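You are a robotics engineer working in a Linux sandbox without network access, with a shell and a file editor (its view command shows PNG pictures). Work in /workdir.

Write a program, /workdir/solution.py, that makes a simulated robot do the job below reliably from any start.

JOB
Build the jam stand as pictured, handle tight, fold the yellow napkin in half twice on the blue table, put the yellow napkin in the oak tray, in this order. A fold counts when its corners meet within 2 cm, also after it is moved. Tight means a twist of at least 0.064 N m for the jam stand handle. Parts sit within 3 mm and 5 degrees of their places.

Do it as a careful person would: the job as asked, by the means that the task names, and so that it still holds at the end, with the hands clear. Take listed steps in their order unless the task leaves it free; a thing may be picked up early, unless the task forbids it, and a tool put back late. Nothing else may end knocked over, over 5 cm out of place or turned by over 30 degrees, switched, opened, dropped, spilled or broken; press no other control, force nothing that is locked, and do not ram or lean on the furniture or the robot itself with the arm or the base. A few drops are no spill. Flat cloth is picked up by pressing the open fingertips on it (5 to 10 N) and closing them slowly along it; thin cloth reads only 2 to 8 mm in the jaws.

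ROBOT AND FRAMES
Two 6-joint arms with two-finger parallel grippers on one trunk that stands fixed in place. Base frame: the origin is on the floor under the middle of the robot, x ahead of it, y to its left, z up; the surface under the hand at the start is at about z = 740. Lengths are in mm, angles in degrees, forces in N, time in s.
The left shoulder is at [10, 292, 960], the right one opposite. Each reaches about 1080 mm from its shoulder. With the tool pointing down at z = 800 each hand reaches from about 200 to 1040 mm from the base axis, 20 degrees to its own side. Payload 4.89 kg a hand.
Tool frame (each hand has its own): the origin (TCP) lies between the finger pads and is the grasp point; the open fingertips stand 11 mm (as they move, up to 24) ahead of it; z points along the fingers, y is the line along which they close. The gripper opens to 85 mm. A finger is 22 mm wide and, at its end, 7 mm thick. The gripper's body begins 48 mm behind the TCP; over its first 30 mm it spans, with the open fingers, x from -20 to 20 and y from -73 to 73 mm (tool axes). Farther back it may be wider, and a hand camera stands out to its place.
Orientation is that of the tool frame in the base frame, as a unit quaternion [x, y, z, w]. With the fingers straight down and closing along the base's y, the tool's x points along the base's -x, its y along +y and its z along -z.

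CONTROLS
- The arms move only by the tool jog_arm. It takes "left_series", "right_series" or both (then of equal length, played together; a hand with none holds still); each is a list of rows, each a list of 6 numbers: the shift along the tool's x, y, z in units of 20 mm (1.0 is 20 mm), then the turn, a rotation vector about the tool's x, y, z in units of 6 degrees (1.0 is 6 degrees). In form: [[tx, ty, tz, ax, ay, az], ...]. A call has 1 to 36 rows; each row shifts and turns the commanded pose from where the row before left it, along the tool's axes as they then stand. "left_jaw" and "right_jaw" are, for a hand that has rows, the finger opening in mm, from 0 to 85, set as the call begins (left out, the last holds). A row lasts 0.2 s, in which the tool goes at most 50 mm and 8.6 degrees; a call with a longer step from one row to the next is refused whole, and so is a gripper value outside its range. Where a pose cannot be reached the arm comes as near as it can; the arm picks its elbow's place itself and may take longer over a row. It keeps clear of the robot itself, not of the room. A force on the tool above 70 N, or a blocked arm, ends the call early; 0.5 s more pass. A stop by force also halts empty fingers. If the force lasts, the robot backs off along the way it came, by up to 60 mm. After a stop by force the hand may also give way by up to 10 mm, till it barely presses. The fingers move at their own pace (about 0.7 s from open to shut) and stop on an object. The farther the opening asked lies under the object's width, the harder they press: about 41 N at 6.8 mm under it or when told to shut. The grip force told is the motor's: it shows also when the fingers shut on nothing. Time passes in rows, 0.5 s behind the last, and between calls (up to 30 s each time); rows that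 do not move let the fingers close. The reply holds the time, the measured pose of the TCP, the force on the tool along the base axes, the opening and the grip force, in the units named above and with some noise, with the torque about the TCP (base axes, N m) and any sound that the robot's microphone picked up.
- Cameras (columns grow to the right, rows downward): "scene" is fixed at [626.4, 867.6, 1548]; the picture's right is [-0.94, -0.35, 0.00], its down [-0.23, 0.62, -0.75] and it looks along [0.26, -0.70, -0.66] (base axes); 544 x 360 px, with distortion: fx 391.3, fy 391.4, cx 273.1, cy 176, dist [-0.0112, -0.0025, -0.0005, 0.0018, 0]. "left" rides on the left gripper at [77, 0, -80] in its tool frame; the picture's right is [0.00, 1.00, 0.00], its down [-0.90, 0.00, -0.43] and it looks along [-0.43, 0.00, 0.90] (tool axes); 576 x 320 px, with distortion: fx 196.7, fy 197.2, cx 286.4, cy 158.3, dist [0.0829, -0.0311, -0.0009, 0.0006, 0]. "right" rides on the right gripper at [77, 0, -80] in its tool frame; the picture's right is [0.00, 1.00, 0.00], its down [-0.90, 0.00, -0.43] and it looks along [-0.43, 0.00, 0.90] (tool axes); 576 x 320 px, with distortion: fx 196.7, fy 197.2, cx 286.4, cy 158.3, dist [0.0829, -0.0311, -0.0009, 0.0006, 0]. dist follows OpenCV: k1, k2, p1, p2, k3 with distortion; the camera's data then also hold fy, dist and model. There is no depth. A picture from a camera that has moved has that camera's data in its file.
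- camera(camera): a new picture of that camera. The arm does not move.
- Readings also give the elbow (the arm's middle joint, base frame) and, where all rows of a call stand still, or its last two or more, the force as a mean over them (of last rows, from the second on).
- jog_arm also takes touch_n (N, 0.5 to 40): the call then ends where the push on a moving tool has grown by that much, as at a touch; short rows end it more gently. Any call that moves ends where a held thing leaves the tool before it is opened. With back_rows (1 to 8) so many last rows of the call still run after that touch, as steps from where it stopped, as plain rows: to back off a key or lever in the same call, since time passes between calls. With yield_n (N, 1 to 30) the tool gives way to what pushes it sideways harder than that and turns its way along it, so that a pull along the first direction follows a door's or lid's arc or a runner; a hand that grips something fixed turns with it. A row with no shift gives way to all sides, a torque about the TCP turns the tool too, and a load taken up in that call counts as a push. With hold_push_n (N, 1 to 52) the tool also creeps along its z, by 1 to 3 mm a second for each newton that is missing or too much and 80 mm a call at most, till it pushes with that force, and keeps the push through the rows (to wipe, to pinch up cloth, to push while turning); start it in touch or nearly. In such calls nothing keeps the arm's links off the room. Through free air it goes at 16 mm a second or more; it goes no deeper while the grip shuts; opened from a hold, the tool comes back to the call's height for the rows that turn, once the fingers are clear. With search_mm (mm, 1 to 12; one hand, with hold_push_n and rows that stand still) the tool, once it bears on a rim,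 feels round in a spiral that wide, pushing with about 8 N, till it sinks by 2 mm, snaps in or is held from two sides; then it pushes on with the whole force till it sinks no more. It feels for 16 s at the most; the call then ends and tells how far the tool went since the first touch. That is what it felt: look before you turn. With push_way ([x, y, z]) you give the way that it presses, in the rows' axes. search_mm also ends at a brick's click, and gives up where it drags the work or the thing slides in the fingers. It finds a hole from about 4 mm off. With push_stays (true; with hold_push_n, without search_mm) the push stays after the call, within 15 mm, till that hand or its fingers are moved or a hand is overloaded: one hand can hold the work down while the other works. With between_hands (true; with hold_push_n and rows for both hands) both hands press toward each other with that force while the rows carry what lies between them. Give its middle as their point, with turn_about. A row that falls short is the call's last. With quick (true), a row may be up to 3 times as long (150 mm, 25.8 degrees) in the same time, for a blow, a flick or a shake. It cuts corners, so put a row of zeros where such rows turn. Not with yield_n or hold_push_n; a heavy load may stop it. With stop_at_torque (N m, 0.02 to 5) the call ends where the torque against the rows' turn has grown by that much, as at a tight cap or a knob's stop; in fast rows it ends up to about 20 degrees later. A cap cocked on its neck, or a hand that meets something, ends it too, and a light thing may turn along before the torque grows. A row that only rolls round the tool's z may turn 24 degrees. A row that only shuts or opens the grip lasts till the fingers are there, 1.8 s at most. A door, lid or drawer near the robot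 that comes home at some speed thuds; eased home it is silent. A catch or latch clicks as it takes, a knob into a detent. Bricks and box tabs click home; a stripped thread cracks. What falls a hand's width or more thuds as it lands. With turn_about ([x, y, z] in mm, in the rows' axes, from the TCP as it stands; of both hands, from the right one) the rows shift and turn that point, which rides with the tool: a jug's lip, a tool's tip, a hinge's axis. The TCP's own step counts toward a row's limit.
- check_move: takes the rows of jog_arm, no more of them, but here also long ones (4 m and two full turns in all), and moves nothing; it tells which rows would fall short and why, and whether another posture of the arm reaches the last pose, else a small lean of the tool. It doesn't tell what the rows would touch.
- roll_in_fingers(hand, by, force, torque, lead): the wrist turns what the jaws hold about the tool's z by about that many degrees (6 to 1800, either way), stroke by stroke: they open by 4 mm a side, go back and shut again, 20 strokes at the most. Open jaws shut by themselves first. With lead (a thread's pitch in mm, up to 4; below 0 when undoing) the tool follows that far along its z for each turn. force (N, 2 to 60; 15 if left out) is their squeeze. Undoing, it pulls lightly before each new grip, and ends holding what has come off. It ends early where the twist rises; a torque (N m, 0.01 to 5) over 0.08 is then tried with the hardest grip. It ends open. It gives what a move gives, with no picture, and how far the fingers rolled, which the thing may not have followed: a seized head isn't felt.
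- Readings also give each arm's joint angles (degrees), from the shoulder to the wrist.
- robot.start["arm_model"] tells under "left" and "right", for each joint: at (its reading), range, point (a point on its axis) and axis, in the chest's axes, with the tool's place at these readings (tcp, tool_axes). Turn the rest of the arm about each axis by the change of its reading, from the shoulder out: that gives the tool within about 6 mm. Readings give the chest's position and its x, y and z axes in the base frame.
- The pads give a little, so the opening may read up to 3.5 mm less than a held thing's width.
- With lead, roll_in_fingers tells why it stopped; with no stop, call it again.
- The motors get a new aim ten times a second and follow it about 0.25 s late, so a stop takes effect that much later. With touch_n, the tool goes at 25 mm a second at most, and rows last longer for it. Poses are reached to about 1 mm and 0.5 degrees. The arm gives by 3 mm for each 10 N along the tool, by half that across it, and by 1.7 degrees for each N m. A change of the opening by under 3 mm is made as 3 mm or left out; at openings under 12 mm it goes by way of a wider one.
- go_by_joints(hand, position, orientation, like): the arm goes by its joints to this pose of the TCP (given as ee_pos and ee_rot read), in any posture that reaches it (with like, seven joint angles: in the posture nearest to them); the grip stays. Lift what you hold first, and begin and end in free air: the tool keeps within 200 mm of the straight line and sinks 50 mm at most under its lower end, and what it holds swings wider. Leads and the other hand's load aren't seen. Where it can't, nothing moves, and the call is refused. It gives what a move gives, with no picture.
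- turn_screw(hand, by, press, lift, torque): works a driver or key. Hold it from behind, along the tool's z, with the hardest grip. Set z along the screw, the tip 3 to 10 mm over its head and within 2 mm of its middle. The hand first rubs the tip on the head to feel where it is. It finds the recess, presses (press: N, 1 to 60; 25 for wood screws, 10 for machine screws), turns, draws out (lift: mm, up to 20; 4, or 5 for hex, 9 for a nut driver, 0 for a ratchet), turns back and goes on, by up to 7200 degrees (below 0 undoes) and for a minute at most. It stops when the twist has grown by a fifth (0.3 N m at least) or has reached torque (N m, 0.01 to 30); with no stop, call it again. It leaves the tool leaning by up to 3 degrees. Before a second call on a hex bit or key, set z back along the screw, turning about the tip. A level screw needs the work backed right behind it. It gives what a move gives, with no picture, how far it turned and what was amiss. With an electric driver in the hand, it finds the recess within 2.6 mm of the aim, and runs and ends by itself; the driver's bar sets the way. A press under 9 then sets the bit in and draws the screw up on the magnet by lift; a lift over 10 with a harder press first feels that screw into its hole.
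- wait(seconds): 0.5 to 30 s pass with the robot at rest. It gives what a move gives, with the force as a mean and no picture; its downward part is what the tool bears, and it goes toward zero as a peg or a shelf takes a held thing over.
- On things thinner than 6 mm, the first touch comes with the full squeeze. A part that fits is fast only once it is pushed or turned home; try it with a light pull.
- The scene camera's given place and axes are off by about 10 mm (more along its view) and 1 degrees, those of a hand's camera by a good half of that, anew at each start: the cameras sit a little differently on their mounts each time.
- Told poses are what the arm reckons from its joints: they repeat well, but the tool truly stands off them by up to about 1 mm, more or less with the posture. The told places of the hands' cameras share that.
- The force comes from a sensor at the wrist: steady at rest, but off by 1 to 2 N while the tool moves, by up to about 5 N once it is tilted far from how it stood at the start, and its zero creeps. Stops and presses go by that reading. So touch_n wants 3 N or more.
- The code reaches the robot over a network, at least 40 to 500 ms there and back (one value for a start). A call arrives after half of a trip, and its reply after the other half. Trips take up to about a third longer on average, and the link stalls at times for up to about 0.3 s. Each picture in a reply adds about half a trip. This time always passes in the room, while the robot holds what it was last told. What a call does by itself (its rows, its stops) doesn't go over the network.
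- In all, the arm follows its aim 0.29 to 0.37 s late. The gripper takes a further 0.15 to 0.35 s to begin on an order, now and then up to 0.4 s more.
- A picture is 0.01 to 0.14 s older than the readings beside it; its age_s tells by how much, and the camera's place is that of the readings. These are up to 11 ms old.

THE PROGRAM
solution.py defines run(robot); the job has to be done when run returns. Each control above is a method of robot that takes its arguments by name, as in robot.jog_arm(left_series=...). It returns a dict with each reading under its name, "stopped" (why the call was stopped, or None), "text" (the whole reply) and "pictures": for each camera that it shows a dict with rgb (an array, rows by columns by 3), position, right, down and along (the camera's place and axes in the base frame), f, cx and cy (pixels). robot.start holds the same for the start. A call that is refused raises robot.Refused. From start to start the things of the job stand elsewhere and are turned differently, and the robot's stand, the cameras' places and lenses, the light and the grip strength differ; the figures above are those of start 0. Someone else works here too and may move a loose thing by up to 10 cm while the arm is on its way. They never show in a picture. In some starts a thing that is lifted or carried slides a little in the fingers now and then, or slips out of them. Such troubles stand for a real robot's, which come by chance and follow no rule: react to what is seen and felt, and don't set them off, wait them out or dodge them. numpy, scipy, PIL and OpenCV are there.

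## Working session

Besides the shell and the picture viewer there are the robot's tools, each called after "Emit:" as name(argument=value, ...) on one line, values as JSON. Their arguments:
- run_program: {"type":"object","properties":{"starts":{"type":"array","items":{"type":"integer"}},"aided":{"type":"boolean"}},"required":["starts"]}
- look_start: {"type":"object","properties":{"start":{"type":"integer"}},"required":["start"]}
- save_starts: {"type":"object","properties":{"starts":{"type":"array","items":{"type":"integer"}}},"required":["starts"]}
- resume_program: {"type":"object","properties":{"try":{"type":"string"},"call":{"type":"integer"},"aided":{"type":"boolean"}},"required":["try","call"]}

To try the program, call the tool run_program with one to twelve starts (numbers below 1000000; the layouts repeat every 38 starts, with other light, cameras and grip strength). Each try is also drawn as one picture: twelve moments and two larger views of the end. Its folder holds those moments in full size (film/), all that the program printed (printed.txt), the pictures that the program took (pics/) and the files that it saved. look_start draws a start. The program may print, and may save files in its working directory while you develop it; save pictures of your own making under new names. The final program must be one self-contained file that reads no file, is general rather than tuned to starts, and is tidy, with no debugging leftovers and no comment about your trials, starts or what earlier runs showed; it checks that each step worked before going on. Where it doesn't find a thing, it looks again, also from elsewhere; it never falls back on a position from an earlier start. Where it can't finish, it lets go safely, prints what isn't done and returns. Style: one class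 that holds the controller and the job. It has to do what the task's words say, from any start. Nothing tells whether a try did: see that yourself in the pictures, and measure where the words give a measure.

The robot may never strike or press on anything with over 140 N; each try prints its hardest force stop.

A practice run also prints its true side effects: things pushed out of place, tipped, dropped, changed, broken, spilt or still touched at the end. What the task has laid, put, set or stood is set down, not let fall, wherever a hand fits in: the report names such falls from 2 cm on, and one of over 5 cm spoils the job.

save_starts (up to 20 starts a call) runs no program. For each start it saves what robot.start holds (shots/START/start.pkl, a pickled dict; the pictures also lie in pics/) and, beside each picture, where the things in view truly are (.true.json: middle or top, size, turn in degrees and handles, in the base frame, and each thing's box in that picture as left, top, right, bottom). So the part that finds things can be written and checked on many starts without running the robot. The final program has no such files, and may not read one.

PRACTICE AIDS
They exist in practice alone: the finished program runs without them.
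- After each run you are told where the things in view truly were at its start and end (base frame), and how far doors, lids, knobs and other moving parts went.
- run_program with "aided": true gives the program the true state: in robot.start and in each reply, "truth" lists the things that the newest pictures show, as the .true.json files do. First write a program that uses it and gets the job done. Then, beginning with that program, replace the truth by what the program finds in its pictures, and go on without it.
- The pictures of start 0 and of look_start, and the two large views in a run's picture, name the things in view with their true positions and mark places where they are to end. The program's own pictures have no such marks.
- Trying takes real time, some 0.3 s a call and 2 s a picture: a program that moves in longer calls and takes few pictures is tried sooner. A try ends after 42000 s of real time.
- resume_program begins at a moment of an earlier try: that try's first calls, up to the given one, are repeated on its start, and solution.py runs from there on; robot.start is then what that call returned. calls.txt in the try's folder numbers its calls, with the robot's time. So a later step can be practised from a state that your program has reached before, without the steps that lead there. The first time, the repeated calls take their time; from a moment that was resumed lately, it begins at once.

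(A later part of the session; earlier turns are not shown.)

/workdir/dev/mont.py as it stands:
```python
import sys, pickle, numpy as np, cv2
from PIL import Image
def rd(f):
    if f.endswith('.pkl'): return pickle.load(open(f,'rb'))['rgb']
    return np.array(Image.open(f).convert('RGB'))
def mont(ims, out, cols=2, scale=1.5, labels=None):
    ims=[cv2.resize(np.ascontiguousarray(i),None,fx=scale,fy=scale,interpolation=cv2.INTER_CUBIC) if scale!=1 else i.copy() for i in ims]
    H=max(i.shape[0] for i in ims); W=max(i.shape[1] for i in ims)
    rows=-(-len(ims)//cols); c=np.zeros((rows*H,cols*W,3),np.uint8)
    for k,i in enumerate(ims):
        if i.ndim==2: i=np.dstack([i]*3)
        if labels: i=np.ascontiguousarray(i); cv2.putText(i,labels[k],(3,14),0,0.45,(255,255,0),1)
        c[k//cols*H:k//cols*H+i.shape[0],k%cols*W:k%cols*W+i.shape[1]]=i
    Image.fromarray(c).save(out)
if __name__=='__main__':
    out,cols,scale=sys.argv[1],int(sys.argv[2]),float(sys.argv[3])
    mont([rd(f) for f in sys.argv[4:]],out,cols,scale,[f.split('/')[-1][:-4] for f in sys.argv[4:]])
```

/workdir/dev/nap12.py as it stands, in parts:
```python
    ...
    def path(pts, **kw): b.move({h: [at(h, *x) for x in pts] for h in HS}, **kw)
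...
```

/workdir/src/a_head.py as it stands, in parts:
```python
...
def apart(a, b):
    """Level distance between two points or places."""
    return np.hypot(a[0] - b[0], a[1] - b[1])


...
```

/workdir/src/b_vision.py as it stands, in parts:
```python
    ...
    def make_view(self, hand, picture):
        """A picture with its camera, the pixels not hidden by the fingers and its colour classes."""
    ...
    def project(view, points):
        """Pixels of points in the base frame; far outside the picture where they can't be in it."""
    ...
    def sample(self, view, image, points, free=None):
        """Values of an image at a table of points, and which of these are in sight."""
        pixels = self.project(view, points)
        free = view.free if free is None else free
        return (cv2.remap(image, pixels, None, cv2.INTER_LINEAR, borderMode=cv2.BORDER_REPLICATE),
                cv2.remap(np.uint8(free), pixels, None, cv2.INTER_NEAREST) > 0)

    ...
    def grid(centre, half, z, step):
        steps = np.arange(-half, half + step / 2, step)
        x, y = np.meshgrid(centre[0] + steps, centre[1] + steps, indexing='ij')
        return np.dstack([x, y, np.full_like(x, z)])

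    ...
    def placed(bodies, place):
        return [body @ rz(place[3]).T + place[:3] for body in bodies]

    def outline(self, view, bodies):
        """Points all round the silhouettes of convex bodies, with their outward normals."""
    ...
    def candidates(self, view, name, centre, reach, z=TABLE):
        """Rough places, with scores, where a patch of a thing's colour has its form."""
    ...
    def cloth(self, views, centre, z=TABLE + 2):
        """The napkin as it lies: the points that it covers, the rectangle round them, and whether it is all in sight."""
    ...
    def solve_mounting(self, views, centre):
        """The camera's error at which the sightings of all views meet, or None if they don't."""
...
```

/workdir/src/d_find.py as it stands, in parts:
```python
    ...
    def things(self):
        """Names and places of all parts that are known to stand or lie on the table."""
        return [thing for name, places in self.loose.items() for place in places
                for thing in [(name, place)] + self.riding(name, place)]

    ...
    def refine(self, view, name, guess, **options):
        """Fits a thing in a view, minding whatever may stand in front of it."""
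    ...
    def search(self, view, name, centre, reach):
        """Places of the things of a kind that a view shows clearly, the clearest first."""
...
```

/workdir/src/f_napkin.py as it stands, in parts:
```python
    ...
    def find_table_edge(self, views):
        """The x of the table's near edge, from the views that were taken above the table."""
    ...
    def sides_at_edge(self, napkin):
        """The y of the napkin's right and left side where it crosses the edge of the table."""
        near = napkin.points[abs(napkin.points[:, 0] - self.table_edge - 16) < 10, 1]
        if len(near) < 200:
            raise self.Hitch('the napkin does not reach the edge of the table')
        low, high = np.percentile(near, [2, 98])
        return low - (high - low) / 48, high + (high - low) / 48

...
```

```bash
cd /workdir; cat > dev/h.py <<'EOF'
"""offline harness"""
import sys, pickle, glob, numpy as np, os
sys.path.insert(0,'/workdir/dev')
np.set_printoptions(precision=2, suppress=True, linewidth=200)
src=''.join(open(f).read() for f in sorted(glob.glob('/workdir/src/[a-y]_*.py')))
exec(compile(src,'job','exec'), globals())
FIX=pickle.load(open('/workdir/dev/fix.pkl','rb'))
class _R:
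    start=pickle.load(open('/workdir/shots/0/start.pkl','rb'))
class Off(Job):
    def __init__(s): Job.__init__(s,_R)
    def load(s,f):
        d=pickle.load(open(f,'rb')); h='left' if '_left' in os.path.basename(f) else 'right'; s.reply=d['reply']
        for k,v in d.get('state',{}).items(): setattr(s,k,v)
        v=s.make_view(h,d); v.truth=d.get('truth') or []; v.reply=d['reply']; return v
def job(s):
    j=Off(); j.mounting={h:FIX[s,h] for h in HANDS}; j.load(f'/workdir/runs/017_start{s}/p01_right_cal.pkl'); j.load(f'/workdir/runs/017_start{s}/p09_left_cal.pkl'); return j
NAMES = dict(base='jam stand base', block='spoon block', lid='jam pot lid', marmalade='marmalade pot', raspberry='raspberry jam pot', handle='jam stand handle', tray='napkin tray', spoon='jam spoon')
NAMES['lying handle']='jam stand handle'; NAMES['lying spoon']='jam spoon'
def true(T,k):
    out=[]
    for t in T:
        if t['name']==NAMES[k]:
            if k in('lying handle','lying spoon') and t['tilt']<45 or k in('handle','spoon') and t['tilt']>45: continue
            c=t.get('centre',t.get('top')); z=740 if k in('tray','lying handle','lying spoon') else t['foot_top_z'][0]
            out.append(np.r_[c[:2],z,t['yaw']+90])
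    return out
def draw(j,v,items,scale=3):
    im=cv2.resize(v.rgb.astype(np.uint8),None,fx=scale,fy=scale,interpolation=cv2.INTER_CUBIC)
    for n,p in items:
        for u in j.project(v,j.outline(v,j.placed(SHAPES[n].bodies,p))[0]): cv2.circle(im,tuple(int(x) for x in (u+.5)*scale),1,(0,255,0),-1)
    cs,_=cv2.findContours(np.uint8(~v.free),0,1); cv2.drawContours(im,[c*scale for c in cs],-1,(255,0,255),1)
    return im
EOF
ls runs/017_start0; cat > /tmp/t1.py <<'EOF'
exec(open('/workdir/dev/h.py').read())
import time
for s in (0,1,2,3,4,5,6,8,11,14):
    j=Off(); D=f'/workdir/runs/017_start{s}/'
    for h,r in (('right',range(1,7)),('left',range(9,15))):
        t=time.time()
        vs=[j.load(glob.glob(D+'p%02d_*.pkl'%i)[0]) for i in r]
        n=j.cloth(vs[:1],(830,0))
        e=j.solve_mounting(vs,n.centre); j.mounting[h]=e
        n2=j.cloth(vs,n.centre)
        print(s,h,'blue',j.blue[h],'nap',n.centre,n.yaw.__round__(1),n.size,n.whole,'|',n2.centre,round(n2.yaw,1),n2.size,n2.whole,'err',e-FIX[s,h], round(time.time()-t,1))
    j.napkin=n2
    try: print('   edge',j.find_table_edge(vs))
    except Exception as x: print('   edge',repr(x))
EOF
python /tmp/t1.py
```

```text
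calls.txt
film
film.png
log.txt
p01_right_cal.pkl
p02_right_cal.pkl
p03_right_cal.pkl
p04_right_cal.pkl
p05_right_cal.pkl
p06_right_cal.pkl
p07_right_parts.pkl
p08_right_base.pkl
p09_left_cal.pkl
p10_left_cal.pkl
p11_left_cal.pkl
p12_left_cal.pkl
p13_left_cal.pkl
p14_left_cal.pkl
p15_left_tray0.pkl
p16_left_edge.pkl
p17_left_nap.pkl
p18_left_fold1.pkl
p19_left_open.pkl
p20_left_shut.pkl
p21_left_laid2.pkl
p22_left_half.pkl
p23_right_fold2.pkl
p24_left_open3.pkl
p25_left_shut3.pkl
p26_left_laid4.pkl
p27_left_tray.pkl
pics
printed.txt
solution.py
0 right blue [-0.22 -0.12  5.14] nap [844.42  18.85 742.  ] 6.3 [352.48 338.66] False | [835.64  23.07 742.  ] 7.3 [356.06 346.03] True err [ 0.01 -0.01  0.03 -0.    0.   -0.01] 1.6
0 left blue [-0.21 -0.14  5.09] nap [837.48  20.22 742.  ] 7.4 [357.4  343.58] False | [835.64  24.4  742.  ] 7.1 [357.45 347.11] True err [-0.    0.04  0.1   0.01 -0.    0.  ] 1.4
   edge 601.5
1 right blue [-0.33 -0.18  5.16] nap [834.63  14.6  742.  ] 6.5 [353.54 340.96] False | [834.54  22.9  742.  ] 7.3 [355.37 345.56] True err [ 0.   -0.02 -0.04 -0.01 -0.    0.  ] 1.3
1 left blue [-0.32 -0.18  5.19] nap [833.67  23.75 742.  ] 7.5 [359.66 346.61] False | [835.08  25.66 742.  ] 7.5 [356.31 345.76] True err [-0.    0.01 -0.    0.    0.   -0.  ] 1.3
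   edge 601.5
2 right blue [-0.23 -0.14  5.12] nap [840.43  25.25 742.  ] 6.4 [361.83 352.89] False | [835.01  23.33 742.  ] 7.3 [357.22 346.8 ] True err [-0.03  0.02 -0.03  0.    0.   -0.  ] 1.3
2 left blue [-0.24 -0.15  4.92] nap [832.1   27.44 742.  ] 7.1 [355.84 342.5 ] False | [836.25  24.21 742.  ] 7.1 [356.69 346.17] True err [ 0.01 -0.03 -0.   -0.01 -0.    0.01] 1.4
   edge 602.0
3 right blue [-0.37 -0.22  5.23] nap [837.53  24.67 742.  ] 6.4 [364.69 353.55] False | [836.41  23.18 742.  ] 7.4 [358.16 347.24] True err [-0.01 -0.02 -0.   -0.    0.   -0.  ] 1.3
3 left blue [-0.19 -0.13  5.02] nap [832.75  20.42 742.  ] 6.5 [361.13 347.14] False | [835.09  25.86 742.  ] 7.0 [356.34 346.37] True err [ 0.   -0.01 -0.01 -0.    0.    0.  ] 1.3
   edge 601.5
4 right blue [-0.21 -0.14  5.09] nap [824.61  24.85 742.  ] 7.7 [351.27 343.15] False | [835.29  23.64 742.  ] 6.7 [357.2  347.51] True err [0.   0.01 0.04 0.   0.   0.  ] 1.3
4 left blue [-0.21 -0.15  4.95] nap [829.7   28.77 742.  ] 6.7 [346.1  334.33] False | [835.68  25.24 742.  ] 6.7 [356.19 346.1 ] True err [ 0.01  0.05 -0.02  0.01 -0.   -0.  ] 1.3
   edge 602.0
5 right blue [-0.2  -0.14  4.89] nap [837.17  28.04 742.  ] 6.9 [349.82 342.69] False | [836.19  24.92 742.  ] 6.7 [358.88 348.58] True err [-0.01 -0.02  0.   -0.    0.   -0.  ] 1.4
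5 left blue [-0.23 -0.15  4.97] nap [836.96  29.84 742.  ] 8.2 [347.19 335.25] False | [835.85  25.12 742.  ] 7.1 [357.1  346.77] True err [ 0.01  0.03  0.01  0.   -0.   -0.  ] 1.4
   edge 602.0
6 right blue [-0.23 -0.17  5.07] nap [837.26  16.19 742.  ] 7.1 [348.61 337.34] False | [835.97  22.78 742.  ] 7.1 [358.39 347.67] True err [ 0.02 -0.03 -0.01 -0.01 -0.    0.  ] 1.4
6 left blue [-0.25 -0.17  4.98] nap [830.04  31.02 742.  ] 6.4 [360.75 346.85] False | [834.39  25.54 742.  ] 6.8 [356.3  346.36] True err [ 0.01  0.01 -0.    0.   -0.   -0.  ] 1.4
   edge 601.0
8 right blue [-0.28 -0.19  4.9 ] nap [848.63  27.27 742.  ] 6.6 [367.67 354.47] False | [835.25  24.05 742.  ] 7.0 [358.87 348.38] True err [ 0.01  0.05  0.    0.   -0.   -0.01] 1.3
8 left blue [-0.2  -0.14  5.02] nap [826.8  17.2 742. ] 6.1 [351.83 340.32] False | [835.3   25.52 742.  ] 6.7 [356.28 346.63] True err [ 0.   -0.02 -0.05 -0.    0.   -0.  ] 1.5
   edge 602.0
11 right blue [-0.22 -0.14  5.24] nap [832.9   15.87 742.  ] 6.7 [345.92 334.77] False | [835.38  23.87 742.  ] 7.1 [355.77 345.88] True err [-0.01 -0.06 -0.01 -0.01  0.    0.  ] 1.5
11 left blue [-0.16 -0.11  5.11] nap [843.11  14.02 742.  ] 7.7 [365.18 350.75] False | [837.39  24.12 742.  ] 6.7 [357.62 346.88] True err [ 0.05  0.04 -0.03  0.01 -0.   -0.  ] 1.8
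   edge 602.5
14 right blue [-0.23 -0.13  5.22] nap [839.29  26.02 742.  ] 6.7 [366.46 356.81] False | [834.46  23.45 742.  ] 7.1 [355.   345.61] True err [-0.    0.01 -0.01  0.    0.   -0.01] 1.3
14 left blue [-0.2  -0.13  5.07] nap [826.1   23.06 742.  ] 6.6 [359.06 347.18] False | [834.4   22.69 742.  ] 7.1 [356.32 345.98] True err [ 0.05  0.02  0.02  0.   -0.01  0.01] 1.4
   edge 600.75
```

```bash
cd /workdir; python - <<'EOF'
import json,glob
for f in sorted(glob.glob('shots/0/pics/*.true.json')):
    for t in json.load(open(f)) if isinstance(json.load(open(f)),list) else json.load(open(f)).get('things',[]):
        if 'table' in t['name'] or 'napkin' in t['name']: print(f,t)
    break
EOF
cat > /tmp/t2.py <<'EOF'
exec(open('/workdir/dev/h.py').read())
from mont import mont
s=0; j=job(s); D=f'/workdir/runs/017_start{s}/'
vs=[j.load(glob.glob(D+'p%02d_*.pkl'%i)[0]) for i in range(9,15)]
pts=j.grid((800,25),260,742,1.0)
ims=[]
for v in vs[:1]+vs[3:4]:
    im,seen=j.sample(v,v.rgb,pts); im=(im*seen[...,None]).astype(np.uint8)
    for c in ((637,177),(679,-172),(1034,-129),(991,221),(605,25),(605,125),(605,-75)):
        cv2.circle(im,(int(c[1]-25+260),int(c[0]-800+260)),2,(255,0,0),-1)
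    ims.append(im[::-1,::-1])
mont(ims,'/workdir/view/a.png',2,1.6)
EOF
python /tmp/t2.py
```

```text
shots/0/pics/000_left.true.json {'name': 'yellow napkin', 'centre': [835.0, 25.0, 741.0], 'corners': [[991.0, 221.0, 741.0], [637.0, 177.0, 741.0], [679.0, -172.0, 741.0], [1034.0, -129.0, 741.0]], 'top_z': 751.0, 'own_corners': [[637.0, 177.0, 741.0], [679.0, -172.0, 741.0], [1034.0, -129.0, 741.0], [991.0, 221.0, 741.0]], 'lies_open': 0.99, 'box': [171, 145, 333, 270]}
shots/0/pics/000_left.true.json {'name': 'blue table', 'top': [960.0, 20.0, 740.0], 'size': [1290.0, 710.0], 'yaw': -90.0}
shots/0/pics/000_left.true.json {'name': 'napkin tray', 'top': [903.0, 428.0, 745.0], 'size': [240.0, 240.0], 'yaw': -87.0}
```

View /workdir/view/a.png

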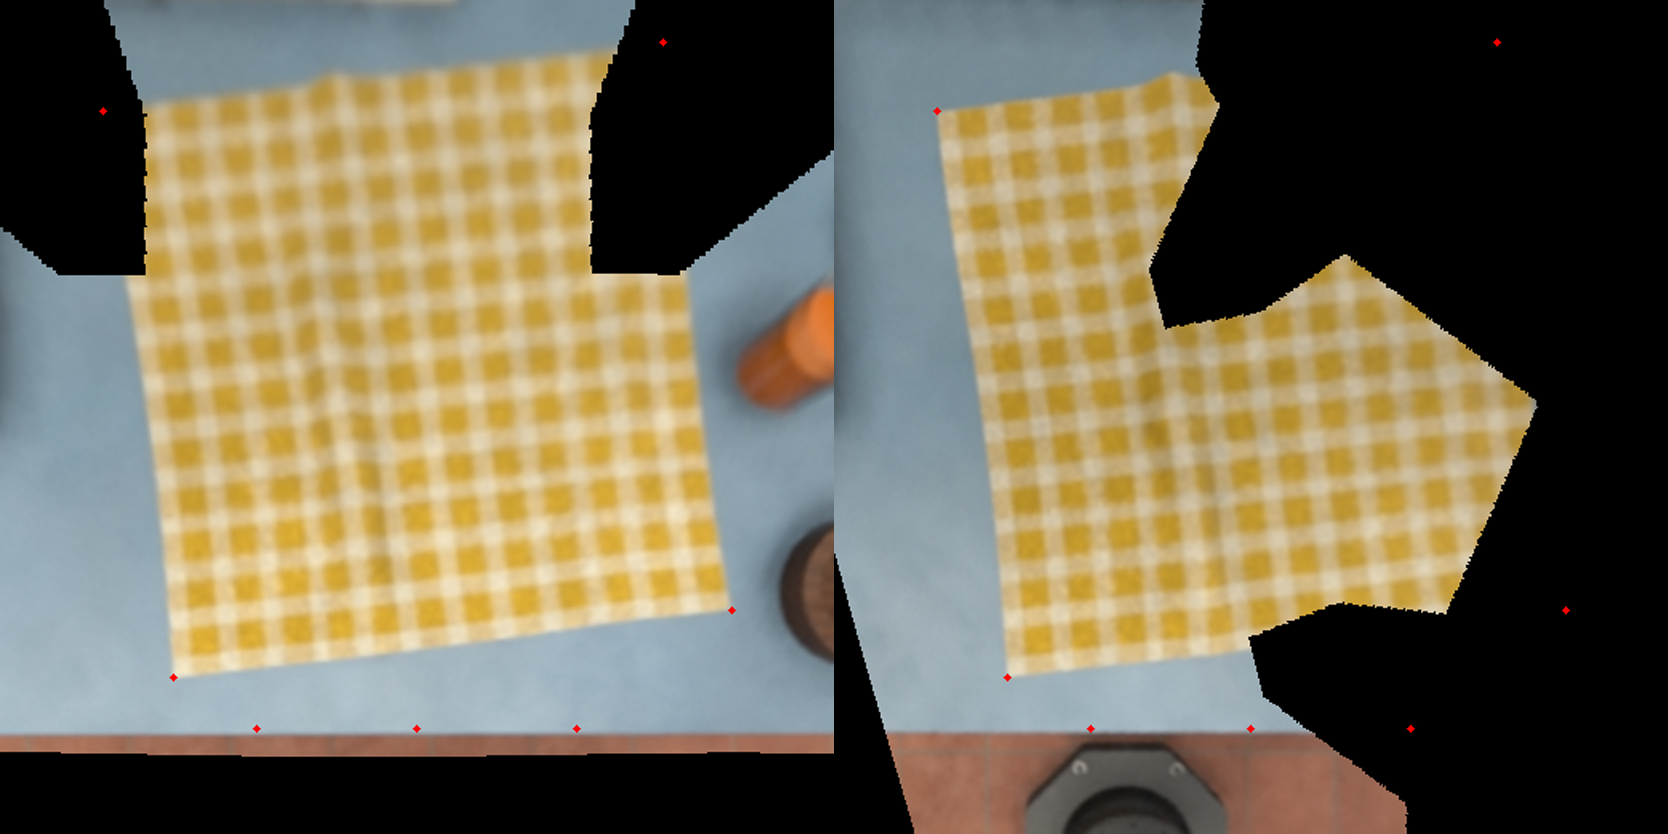

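```bash
cd /workdir; ls runs/018_start0; cat > /tmp/t3.py <<'EOF'
exec(open('/workdir/dev/h.py').read())
for s in (0,1,2,3,4,5,6,8,11,14):
    j=job(s); j.table_edge=602
    for r in ('018',):
      for nm,z in (('fold1',742),('fold2',742),('tray',748)):
        v=j.load(glob.glob(f'/workdir/runs/{r}_start{s}/p*_{nm}.pkl')[0])
        t=[x for x in v.truth if x['name']=='yellow napkin'][0]; c=np.array(t['own_corners'])
        n=j.cloth([v],c.mean(0),z)
        try: sd=np.array(j.sides_at_edge(n)) if nm!='tray' else ''
        except Exception as e: sd=repr(e)
        print(s,nm,n.centre[:2],round(n.yaw,1),n.size,n.whole,sd,'true y',c[:,1], 'x',c[:,0])
EOF
python /tmp/t3.py
cat > /tmp/t4.py <<'EOF'
exec(open('/workdir/dev/h.py').read())
import time
for s in (0,1,2,3,4,5,6,8,11,14):
    j=job(s); t0=time.time()
    v=j.load(f'/workdir/runs/017_start{s}/p07_right_parts.pkl'); x,y=760,-300; self=j
    out=[]
    for name, places in self.loose.items():
        if len(places) < self.due[name]:
            for place in self.search(v, name, (x + 60, y), 290):
                if len(places) < self.due[name] and all(other != name or apart(place, at) > 35 for other, at in self.things()):
                    places.append(place)
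        T=true(v.truth,name)
        out.append(name+':'+','.join('%.1f'%min([apart(p,q) for q in T]+[99]) for p in places))
    v=j.load(f'/workdir/runs/017_start{s}/p15_left_tray0.pkl'); f=j.search(v,'tray',(860,370),220); T=true(v.truth,'tray')
    print(s,out,'tray',[(p-T[0]) for p in f],round(time.time()-t0,1))
EOF
python /tmp/t4.py
```

```text
calls.txt
film
film.png
log.txt
p01_left_fold1.pkl
p02_left_open.pkl
p03_left_shut.pkl
p04_left_laid2.pkl
p05_left_half.pkl
p06_right_fold2.pkl
p07_left_open3.pkl
p08_left_shut3.pkl
p09_left_laid4.pkl
p10_left_tray.pkl
pics
printed.txt
solution.py
0 ['base:1.6', 'block:1.0', 'lying handle:1.2', 'marmalade:1.8', 'raspberry:1.8', 'lid:0.6,0.9', 'lying spoon:'] tray [array([ 1.72, -1.93, -0.  ,  0.25])] 4.7
1 ['base:0.2', 'block:', 'lying handle:0.1', 'marmalade:0.2', 'raspberry:0.8', 'lid:1.0,0.7', 'lying spoon:'] tray [array([0.38, 0.25, 0.  , 0.08])] 4.5
2 ['base:0.8', 'block:1.5', 'lying handle:1.6', 'marmalade:0.5', 'raspberry:1.4', 'lid:0.9,1.0', 'lying spoon:'] tray [array([ 1.42, -3.15, -0.  ,  0.02])] 4.3
3 ['base:0.9', 'block:0.5', 'lying handle:3.3', 'marmalade:2.5', 'raspberry:1.9', 'lid:1.7,1.7', 'lying spoon:'] tray [array([ 0.32, -1.11, -0.  , -0.54])] 4.3
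4 ['base:0.4', 'block:', 'lying handle:0.9', 'marmalade:1.3', 'raspberry:0.9', 'lid:0.4,0.9', 'lying spoon:'] tray [array([ 0.32, -0.53, -0.  ,  0.22])] 4.3
5 ['base:0.3', 'block:0.5', 'lying handle:2.7', 'marmalade:1.5', 'raspberry:2.4', 'lid:1.1,0.8', 'lying spoon:'] tray [array([ 2.19,  0.83,  0.  , -0.33])] 4.3
6 ['base:1.0', 'block:1.5', 'lying handle:0.9', 'marmalade:0.6', 'raspberry:2.1', 'lid:0.8,0.9', 'lying spoon:'] tray [array([ 0.8 , -0.02, -0.  , -0.41])] 4.3
8 ['base:0.8', 'block:0.5', 'lying handle:5.2', 'marmalade:1.1', 'raspberry:0.6', 'lid:0.6,0.9', 'lying spoon:'] tray [] 4.3
11 ['base:0.2', 'block:1.3', 'lying handle:3.3', 'marmalade:1.3', 'raspberry:0.2', 'lid:1.0,1.2', 'lying spoon:'] tray [array([3.01, 0.14, 0.  , 0.12])] 4.5
14 ['base:0.1', 'block:', 'lying handle:0.7', 'marmalade:1.4', 'raspberry:0.4', 'lid:1.4,1.7', 'lying spoon:'] tray [array([ 2.52, -3.39, -0.  ,  0.37])] 4.4Traceback (most recent call last):
  File "/tmp/t3.py", line 11, in <module>
    print(s,nm,n.centre[:2],round(n.yaw,1),n.size,n.whole,sd,'true y',c[:,1], 'x',c[:,0])
               ^^^^^^^^
AttributeError: 'NoneType' object has no attribute 'centre'
```

```bash
cd /workdir; sed -i "s/(('fold1',742),('fold2',742)/(('fold2',742)/" /tmp/t3.py; python /tmp/t3.py; cat > /tmp/t5.py <<'EOF'
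exec(open('/workdir/dev/h.py').read())
from mont import mont
ims=[]
for s,f,name,c,r in ((1,'p07_right_parts','block',(820,-300),290),(4,'p07_right_parts','block',(820,-300),290),(14,'p07_right_parts','block',(820,-300),290),(8,'p15_left_tray0','tray',(860,370),220)):
    j=job(s); v=j.load(f'/workdir/runs/017_start{s}/{f}.pkl'); it=[]
    print(true(v.truth,name))
    for g,sc in j.candidates(v,name,np.array(c),r):
        p,a,b=j.refine(v,name,g); print(s,g,sc,p,a,b); it.append((name,p))
    ims.append(draw(j,v,it,2))
mont(ims,'/workdir/view/a.png',2,0.8)
EOF
python /tmp/t5.py
```

```text
0 fold2 [688.92 156.76] 1.3 [173.98 196.6 ] False [ 57.09 239.91] true y [213. 265. 256. 205.] x [595. 649. 627. 590.]
0 tray [856.75 400.  ] 0.0 [184.85 212.12] False  true y [499. 413. 400. 438.] x [959. 796. 807. 775.]
1 fold2 [683.25 113.5 ] 0.0 [162.12 174.24] False [ 25.25 200.25] true y [203. 194. 195. 201.] x [584. 584. 582. 584.]
1 tray [806.47 435.06] -2.1 [173.79 178.05] True  true y [519. 518. 518. 518.] x [900. 890. 891. 900.]
2 fold2 [682.03 121.14] 6.8 [170.94 178.8 ] False [ 23.66 203.34] true y [202. 193. 191. 201.] x [583. 586. 583. 584.]
2 tray [933.73 403.86] -12.8 [180.32 181.16] True  true y [469. 469. 471. 469.] x [1035. 1023. 1021. 1037.]
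3 fold2 [683.75 109.25] 0.0 [163.64 187.88] False [ 13.97 203.03] true y [205. 179. 179. 204.] x [587. 583. 583. 586.]
3 tray [945.5  380.21] 0.0 [178.79 179.22] True  true y [469. 467. 466. 472.] x [1036. 1011. 1012. 1035.]
4 fold2 [682.62 117.96] 2.3 [162.85 177.16] False [ 26.97 203.53] true y [204. 203. 202. 203.] x [585. 583. 581. 585.]
4 tray [756.12 421.58] 2.7 [175.34 178.51] True  true y [511. 510. 511. 512.] x [842. 840. 839. 842.]
5 fold2 [683.82 134.19] 6.7 [174.66 178.52] False [ 35.12 216.38] true y [213. 205. 204. 211.] x [584. 585. 583. 584.]
5 tray [882.99 411.64] 23.5 [173.37 177.09] True  true y [530. 524. 524. 530.] x [929. 924. 922. 930.]
6 fold2 [682.91 116.2 ] 1.6 [164.04 185.85] False [ 20.25 207.75] true y [208. 186. 186. 206.] x [582. 582. 580. 581.]
6 tray [898.25 425.93] 12.1 [177.17 178.21] True  true y [535. 527. 525. 535.] x [967. 947. 946. 967.]
8 fold2 [683.25 116.75] 0.0 [162.12 178.79] False [ 27.69 205.81] true y [206. 196. 197. 204.] x [585. 585. 584. 586.]
8 tray [960.85 391.75] 0.0 [177.47 178.79] False  true y [481. 479. 480. 481.] x [1046. 1036. 1036. 1046.]
11 fold2 [681.4  128.35] 7.6 [174.08 175.42] False [ 31.97 208.53] true y [204. 202. 207. 201.] x [581. 589. 592. 581.]
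11 tray [841.14 394.89] 0.6 [178.2  185.04] True  true y [492. 477. 469. 492.] x [918. 921. 925. 919.]
14 fold2 [682.25 114.5 ] 0.0 [159.09 177.27] False [ 27.75 202.75] true y [206. 197. 196. 204.] x [586. 583. 581. 586.]
14 tray [937.97 436.49] 7.6 [172.59 177.42] True  true y [540. 538. 538. 540.] x [1013. 1003. 1002. 1015.]
[array([ 877., -468.,  740.,   -8.])]
1 [ 864.45 -461.55  740.    174.  ] 0.7560251 [ 863.81 -466.37  740.     -7.21] 0.48 0.4444444444444444
1 [ 916.45 -199.55  740.     90.  ] 0.46740094 [ 926.17 -197.41  740.     82.46] 0.4507042253521127 0.375
1 [934.45 -29.55 740.     6.  ] 0.40473574 [934.21 -31.92 740.     6.82] 0.4264705882352941 0.7241379310344828
1 [ 858.45 -349.55  740.    156.  ] 0.3962041 [ 858.45 -349.55  740.    -24.  ] 0.3287671232876712 0.0
[array([ 878., -455.,  740.,    0.])]
4 [ 866.45 -453.55  740.    174.  ] 0.6653202 [ 877.25 -454.68  740.      0.96] 0.3287671232876712 1.0
4 [ 948.45 -349.55  740.    156.  ] 0.39438385 [ 948.45 -349.55  740.    -24.  ] 0.390625 0.0
4 [ 856.45 -297.55  740.     24.  ] 0.38858563 [ 847.86 -299.36  740.     25.91] 0.6933333333333334 0.11538461538461539
4 [906.45 -31.55 740.     6.  ] 0.3778786 [905.   -35.05 740.     6.27] 0.4794520547945205 0.7428571428571429
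[array([ 897., -453.,  740.,  -17.])]
14 [ 888.45 -447.55  740.    162.  ] 0.9161282 [ 896.92 -451.91  740.    -16.58] 0.49295774647887325 1.0
14 [856.45 -93.55 740.     6.  ] 0.39845404 [851.42 -96.94 740.     6.29] 0.675 0.6666666666666666
14 [ 916.45 -261.55  740.     24.  ] 0.39683276 [ 916.45 -261.55  740.     24.  ] 0.4927536231884058 0.0
14 [934.45 -29.55 740.     6.  ] 0.39171413 [933.81 -31.85 740.     7.6 ] 0.4647887323943662 0.7272727272727273
[array([955., 385., 740.,  -1.])]
8 [941.29 368.33 740.     6.  ] 0.7992535 [941.29 368.33 740.     6.  ] 0.47 0.0
8 [958.76 307.2  740.     0.  ] 0.6282346 [957.34 309.7  740.    -0.53] 0.34 0.5735294117647058
8 [897.63 324.66 740.    42.  ] 0.52149606 [897.63 324.66 740.    42.  ] 0.505 0.0
8 [884.53 390.16 740.     0.  ] 0.4825303 [898.48 385.59 740.    -1.08] 0.69 0.2463768115942029
```

View /workdir/view/a.png

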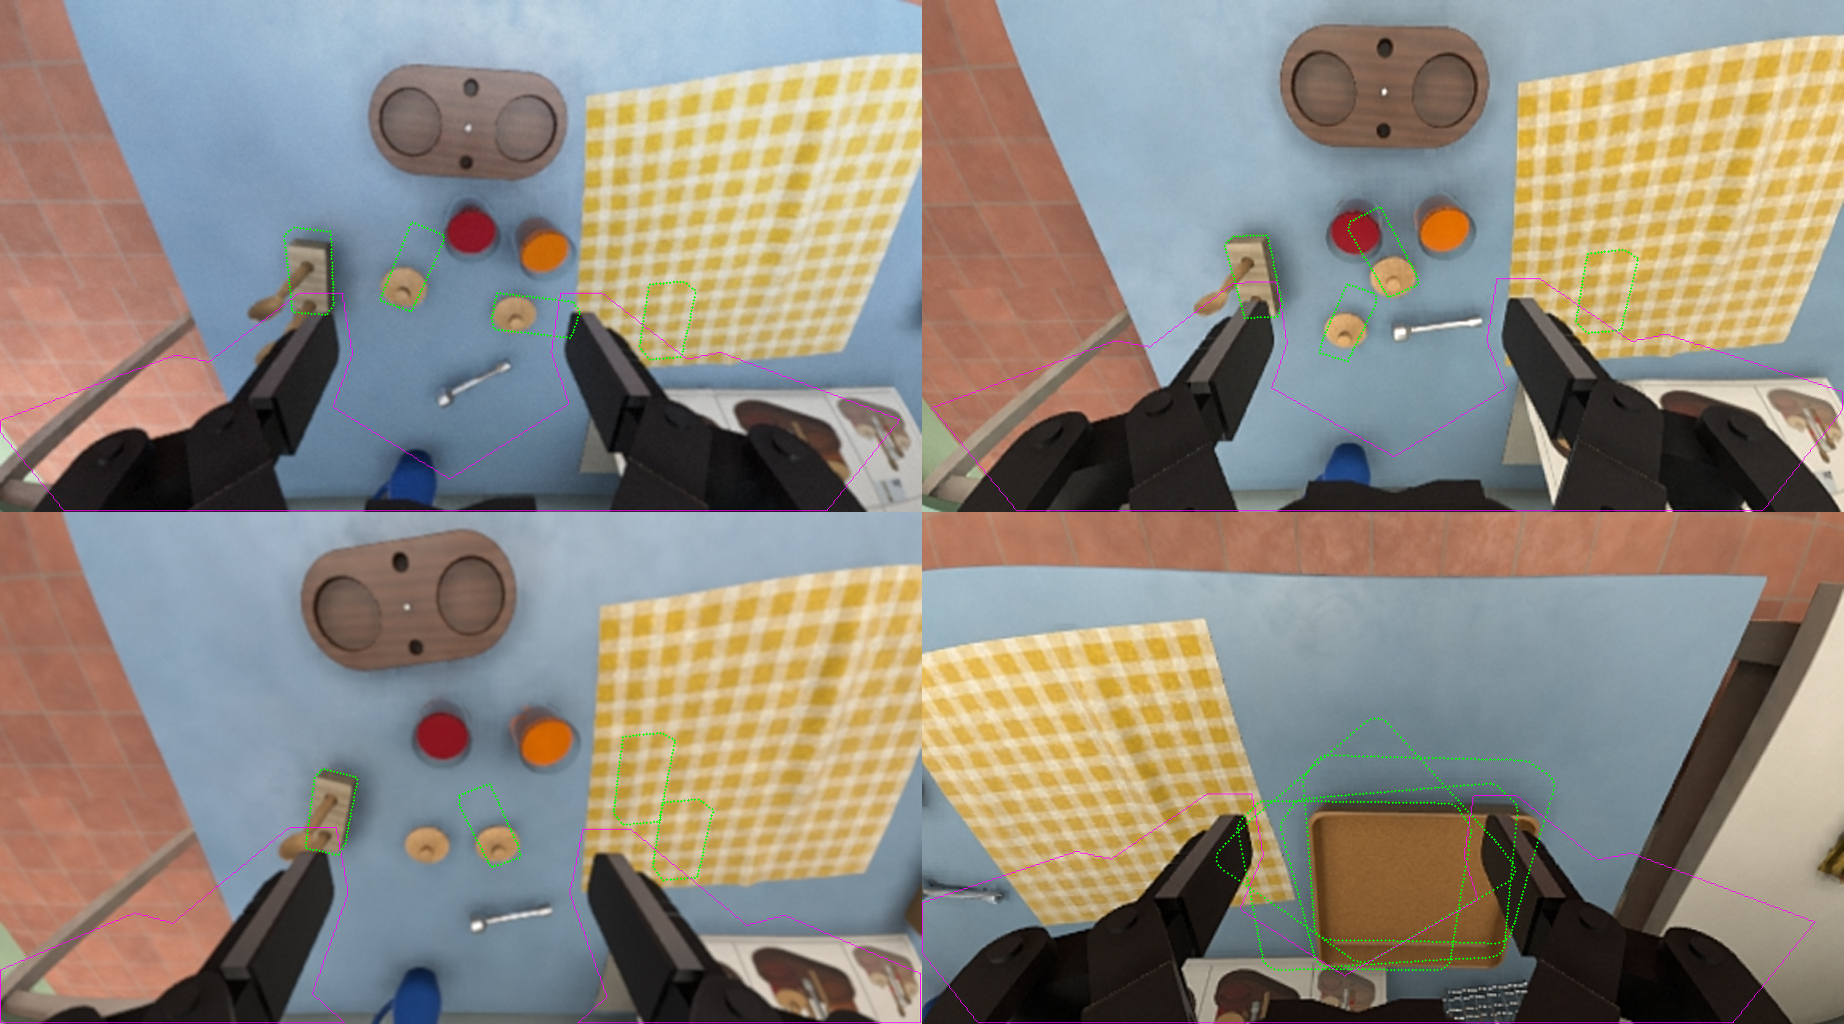

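```bash
cd /workdir; df -h . | tail -1; du -sh runs; ls runs/018_start0/pics | head -30; head -20 runs/018_start0/calls.txt; cat runs/018_start0/printed.txt; python - <<'EOF'
import pickle
d=pickle.load(open('/workdir/runs/018_start1/p01_left_fold1.pkl','rb')); print({k:(v if k not in('rgb','reply','truth') else '') for k,v in d.items()}); print(d['reply']['text'])
d=pickle.load(open('/workdir/runs/017_start1/p07_right_parts.pkl','rb'))
for t in d['truth']: print(t)
EOF
```

```text
/dev/vda        252G  3.0G   79G   4% /
1.4G	runs
000_left.json
000_left.png
000_right.json
000_right.png
000_scene.json
000_scene.png
015_left.json
015_left.png
017_left.json
017_left.png
020_left.json
020_left.png
023_left.json
023_left.png
027_left.json
027_left.png
032_right.json
032_right.png
035_left.json
035_left.png
038_left.json
038_left.png
042_left.json
042_left.png
047_left.json
047_left.png
1 3.4 s jog_arm
2 6.0 s jog_arm
3 7.7 s jog_arm
4 14.1 s jog_arm
5 19.3 s jog_arm
6 24.3 s jog_arm
7 26.1 s jog_arm
8 27.8 s jog_arm
9 30.9 s jog_arm
10 31.1 s camera
11 34.4 s jog_arm
12 34.6 s camera
13 36.9 s jog_arm
14 37.0 s camera
15 45.0 s jog_arm
16 45.2 s camera
17 48.1 s jog_arm
18 50.7 s jog_arm
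19 50.9 s camera
20 52.8 s jog_arm
{'position': array([489.5, 138. , 867.3]), 'right': array([ 0.5008, -0.    ,  0.8655]), 'down': array([-0.372 , -0.9029,  0.2152]), 'along': array([ 0.7815, -0.4297, -0.4523]), 'f': 196.7, 'cx': 286.4, 'cy': 158.3, 'fy': 197.2, 'dist': array([ 0.0829, -0.0311, -0.0009,  0.0006,  0.    ]), 'model': 'radial', 'age_s': 0.021, 'rgb': '', 'reply': '', 'truth': ''}
time_s: 31.4
left_ee_pos: [558.7, 60.0, 828.1]
left_ee_rot: [0.612, 0.612, 0.354, 0.354]
left_force: [1.4, -0.5, 3.3]
left_torque: [0.0, 0.52, 0.11]
left_width: 60.0
left_gripper_force: 0.2
left_joint angles: [34.3, 46.6, 0.0, 122.3, 223.9, 119.2, -71.1]
left_elbow: [310.9, 240.1, 1252.0]
right_ee_pos: [759.8, -135.4, 771.4]
right_ee_rot: [0.691, -0.69, -0.154, 0.151]
right_force: [0.0, -0.4, 0.2]
right_torque: [0.07, 0.0, 0.03]
right_width: 2.0
right_gripper_force: 39.6
right_joint angles: [10.4, 62.5, 0.0, 46.0, 84.0, 85.4, -80.7]
right_elbow: [429.1, -344.9, 1156.1]
left joints allow a turn about the tool's z of: [100.0, -240.0]
chest position: [-0.1, 0.0, 960.1]
chest axes: [[1.0, 0.0, 0.0], [0.0, 1.0, 0.0], [0.0, 0.0, 1.0]]
{'name': 'jam stand base', 'centre': [704.0, -285.0, 755.0], 'size': [186.0, 94.0, 31.0], 'yaw': -93.0, 'tilt': 0, 'foot_top_z': [740.0, 771.0]}
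{'name': 'marmalade pot', 'centre': [822.0, -205.0, 770.0], 'size': [56.0, 56.0, 60.0], 'yaw': -96.0, 'tilt': 0, 'foot_top_z': [740.0, 800.0]}
{'name': 'jam pot lid', 'centre': [928.0, -221.0, 754.0], 'size': [56.0, 56.0, 29.0], 'yaw': -99.0, 'tilt': 0, 'foot_top_z': [740.0, 769.0]}
{'name': 'raspberry jam pot', 'centre': [800.0, -281.0, 770.0], 'size': [56.0, 56.0, 60.0], 'yaw': -88.0, 'tilt': 0, 'foot_top_z': [740.0, 800.0]}
{'name': 'jam pot lid', 'centre': [888.0, -361.0, 754.0], 'size': [56.0, 56.0, 29.0], 'yaw': -81.0, 'tilt': 0, 'foot_top_z': [740.0, 769.0]}
{'name': 'jam spoon', 'centre': [851.0, -464.0, 804.0], 'size': [25.0, 12.0, 116.0], 'yaw': -98.0, 'tilt': 0, 'foot_top_z': [746.0, 862.0]}
{'name': 'jam spoon', 'centre': [903.0, -471.0, 804.0], 'size': [25.0, 12.0, 116.0], 'yaw': -98.0, 'tilt': 0, 'foot_top_z': [746.0, 862.0]}
{'name': 'jam stand handle', 'centre': [1040.0, -272.0, 751.0], 'size': [28.0, 28.0, 116.0], 'yaw': -144.0, 'tilt': 87, 'foot_top_z': [728.0, 774.0]}
{'name': 'yellow napkin', 'centre': [835.0, 25.0, 741.0], 'corners': [[991.0, 221.0, 741.0], [637.0, 177.0, 741.0], [679.0, -172.0, 741.0], [1034.0, -129.0, 741.0]], 'top_z': 751.0, 'own_corners': [[637.0, 177.0, 741.0], [679.0, -172.0, 741.0], [1034.0, -129.0, 741.0], [991.0, 221.0, 741.0]], 'lies_open': 0.99}
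{'name': 'blue table', 'top': [960.0, 20.0, 740.0], 'size': [1290.0, 710.0], 'yaw': -90.0}
{'name': 'napkin tray', 'top': [812.0, 425.0, 745.0], 'size': [240.0, 240.0], 'yaw': -91.0}
{'name': 'spoon block', 'centre': [877.0, -468.0, 751.0], 'size': [40.0, 100.0, 22.0], 'yaw': -98.0, 'tilt': 0, 'foot_top_z': [740.0, 762.0]}
{'name': 'oak tray', 'centre': [812.0, 425.0, 757.0], 'size': [260.0, 260.0, 35.0], 'yaw': -91.0, 'tilt': 0, 'foot_top_z': [740.0, 775.0]}
```

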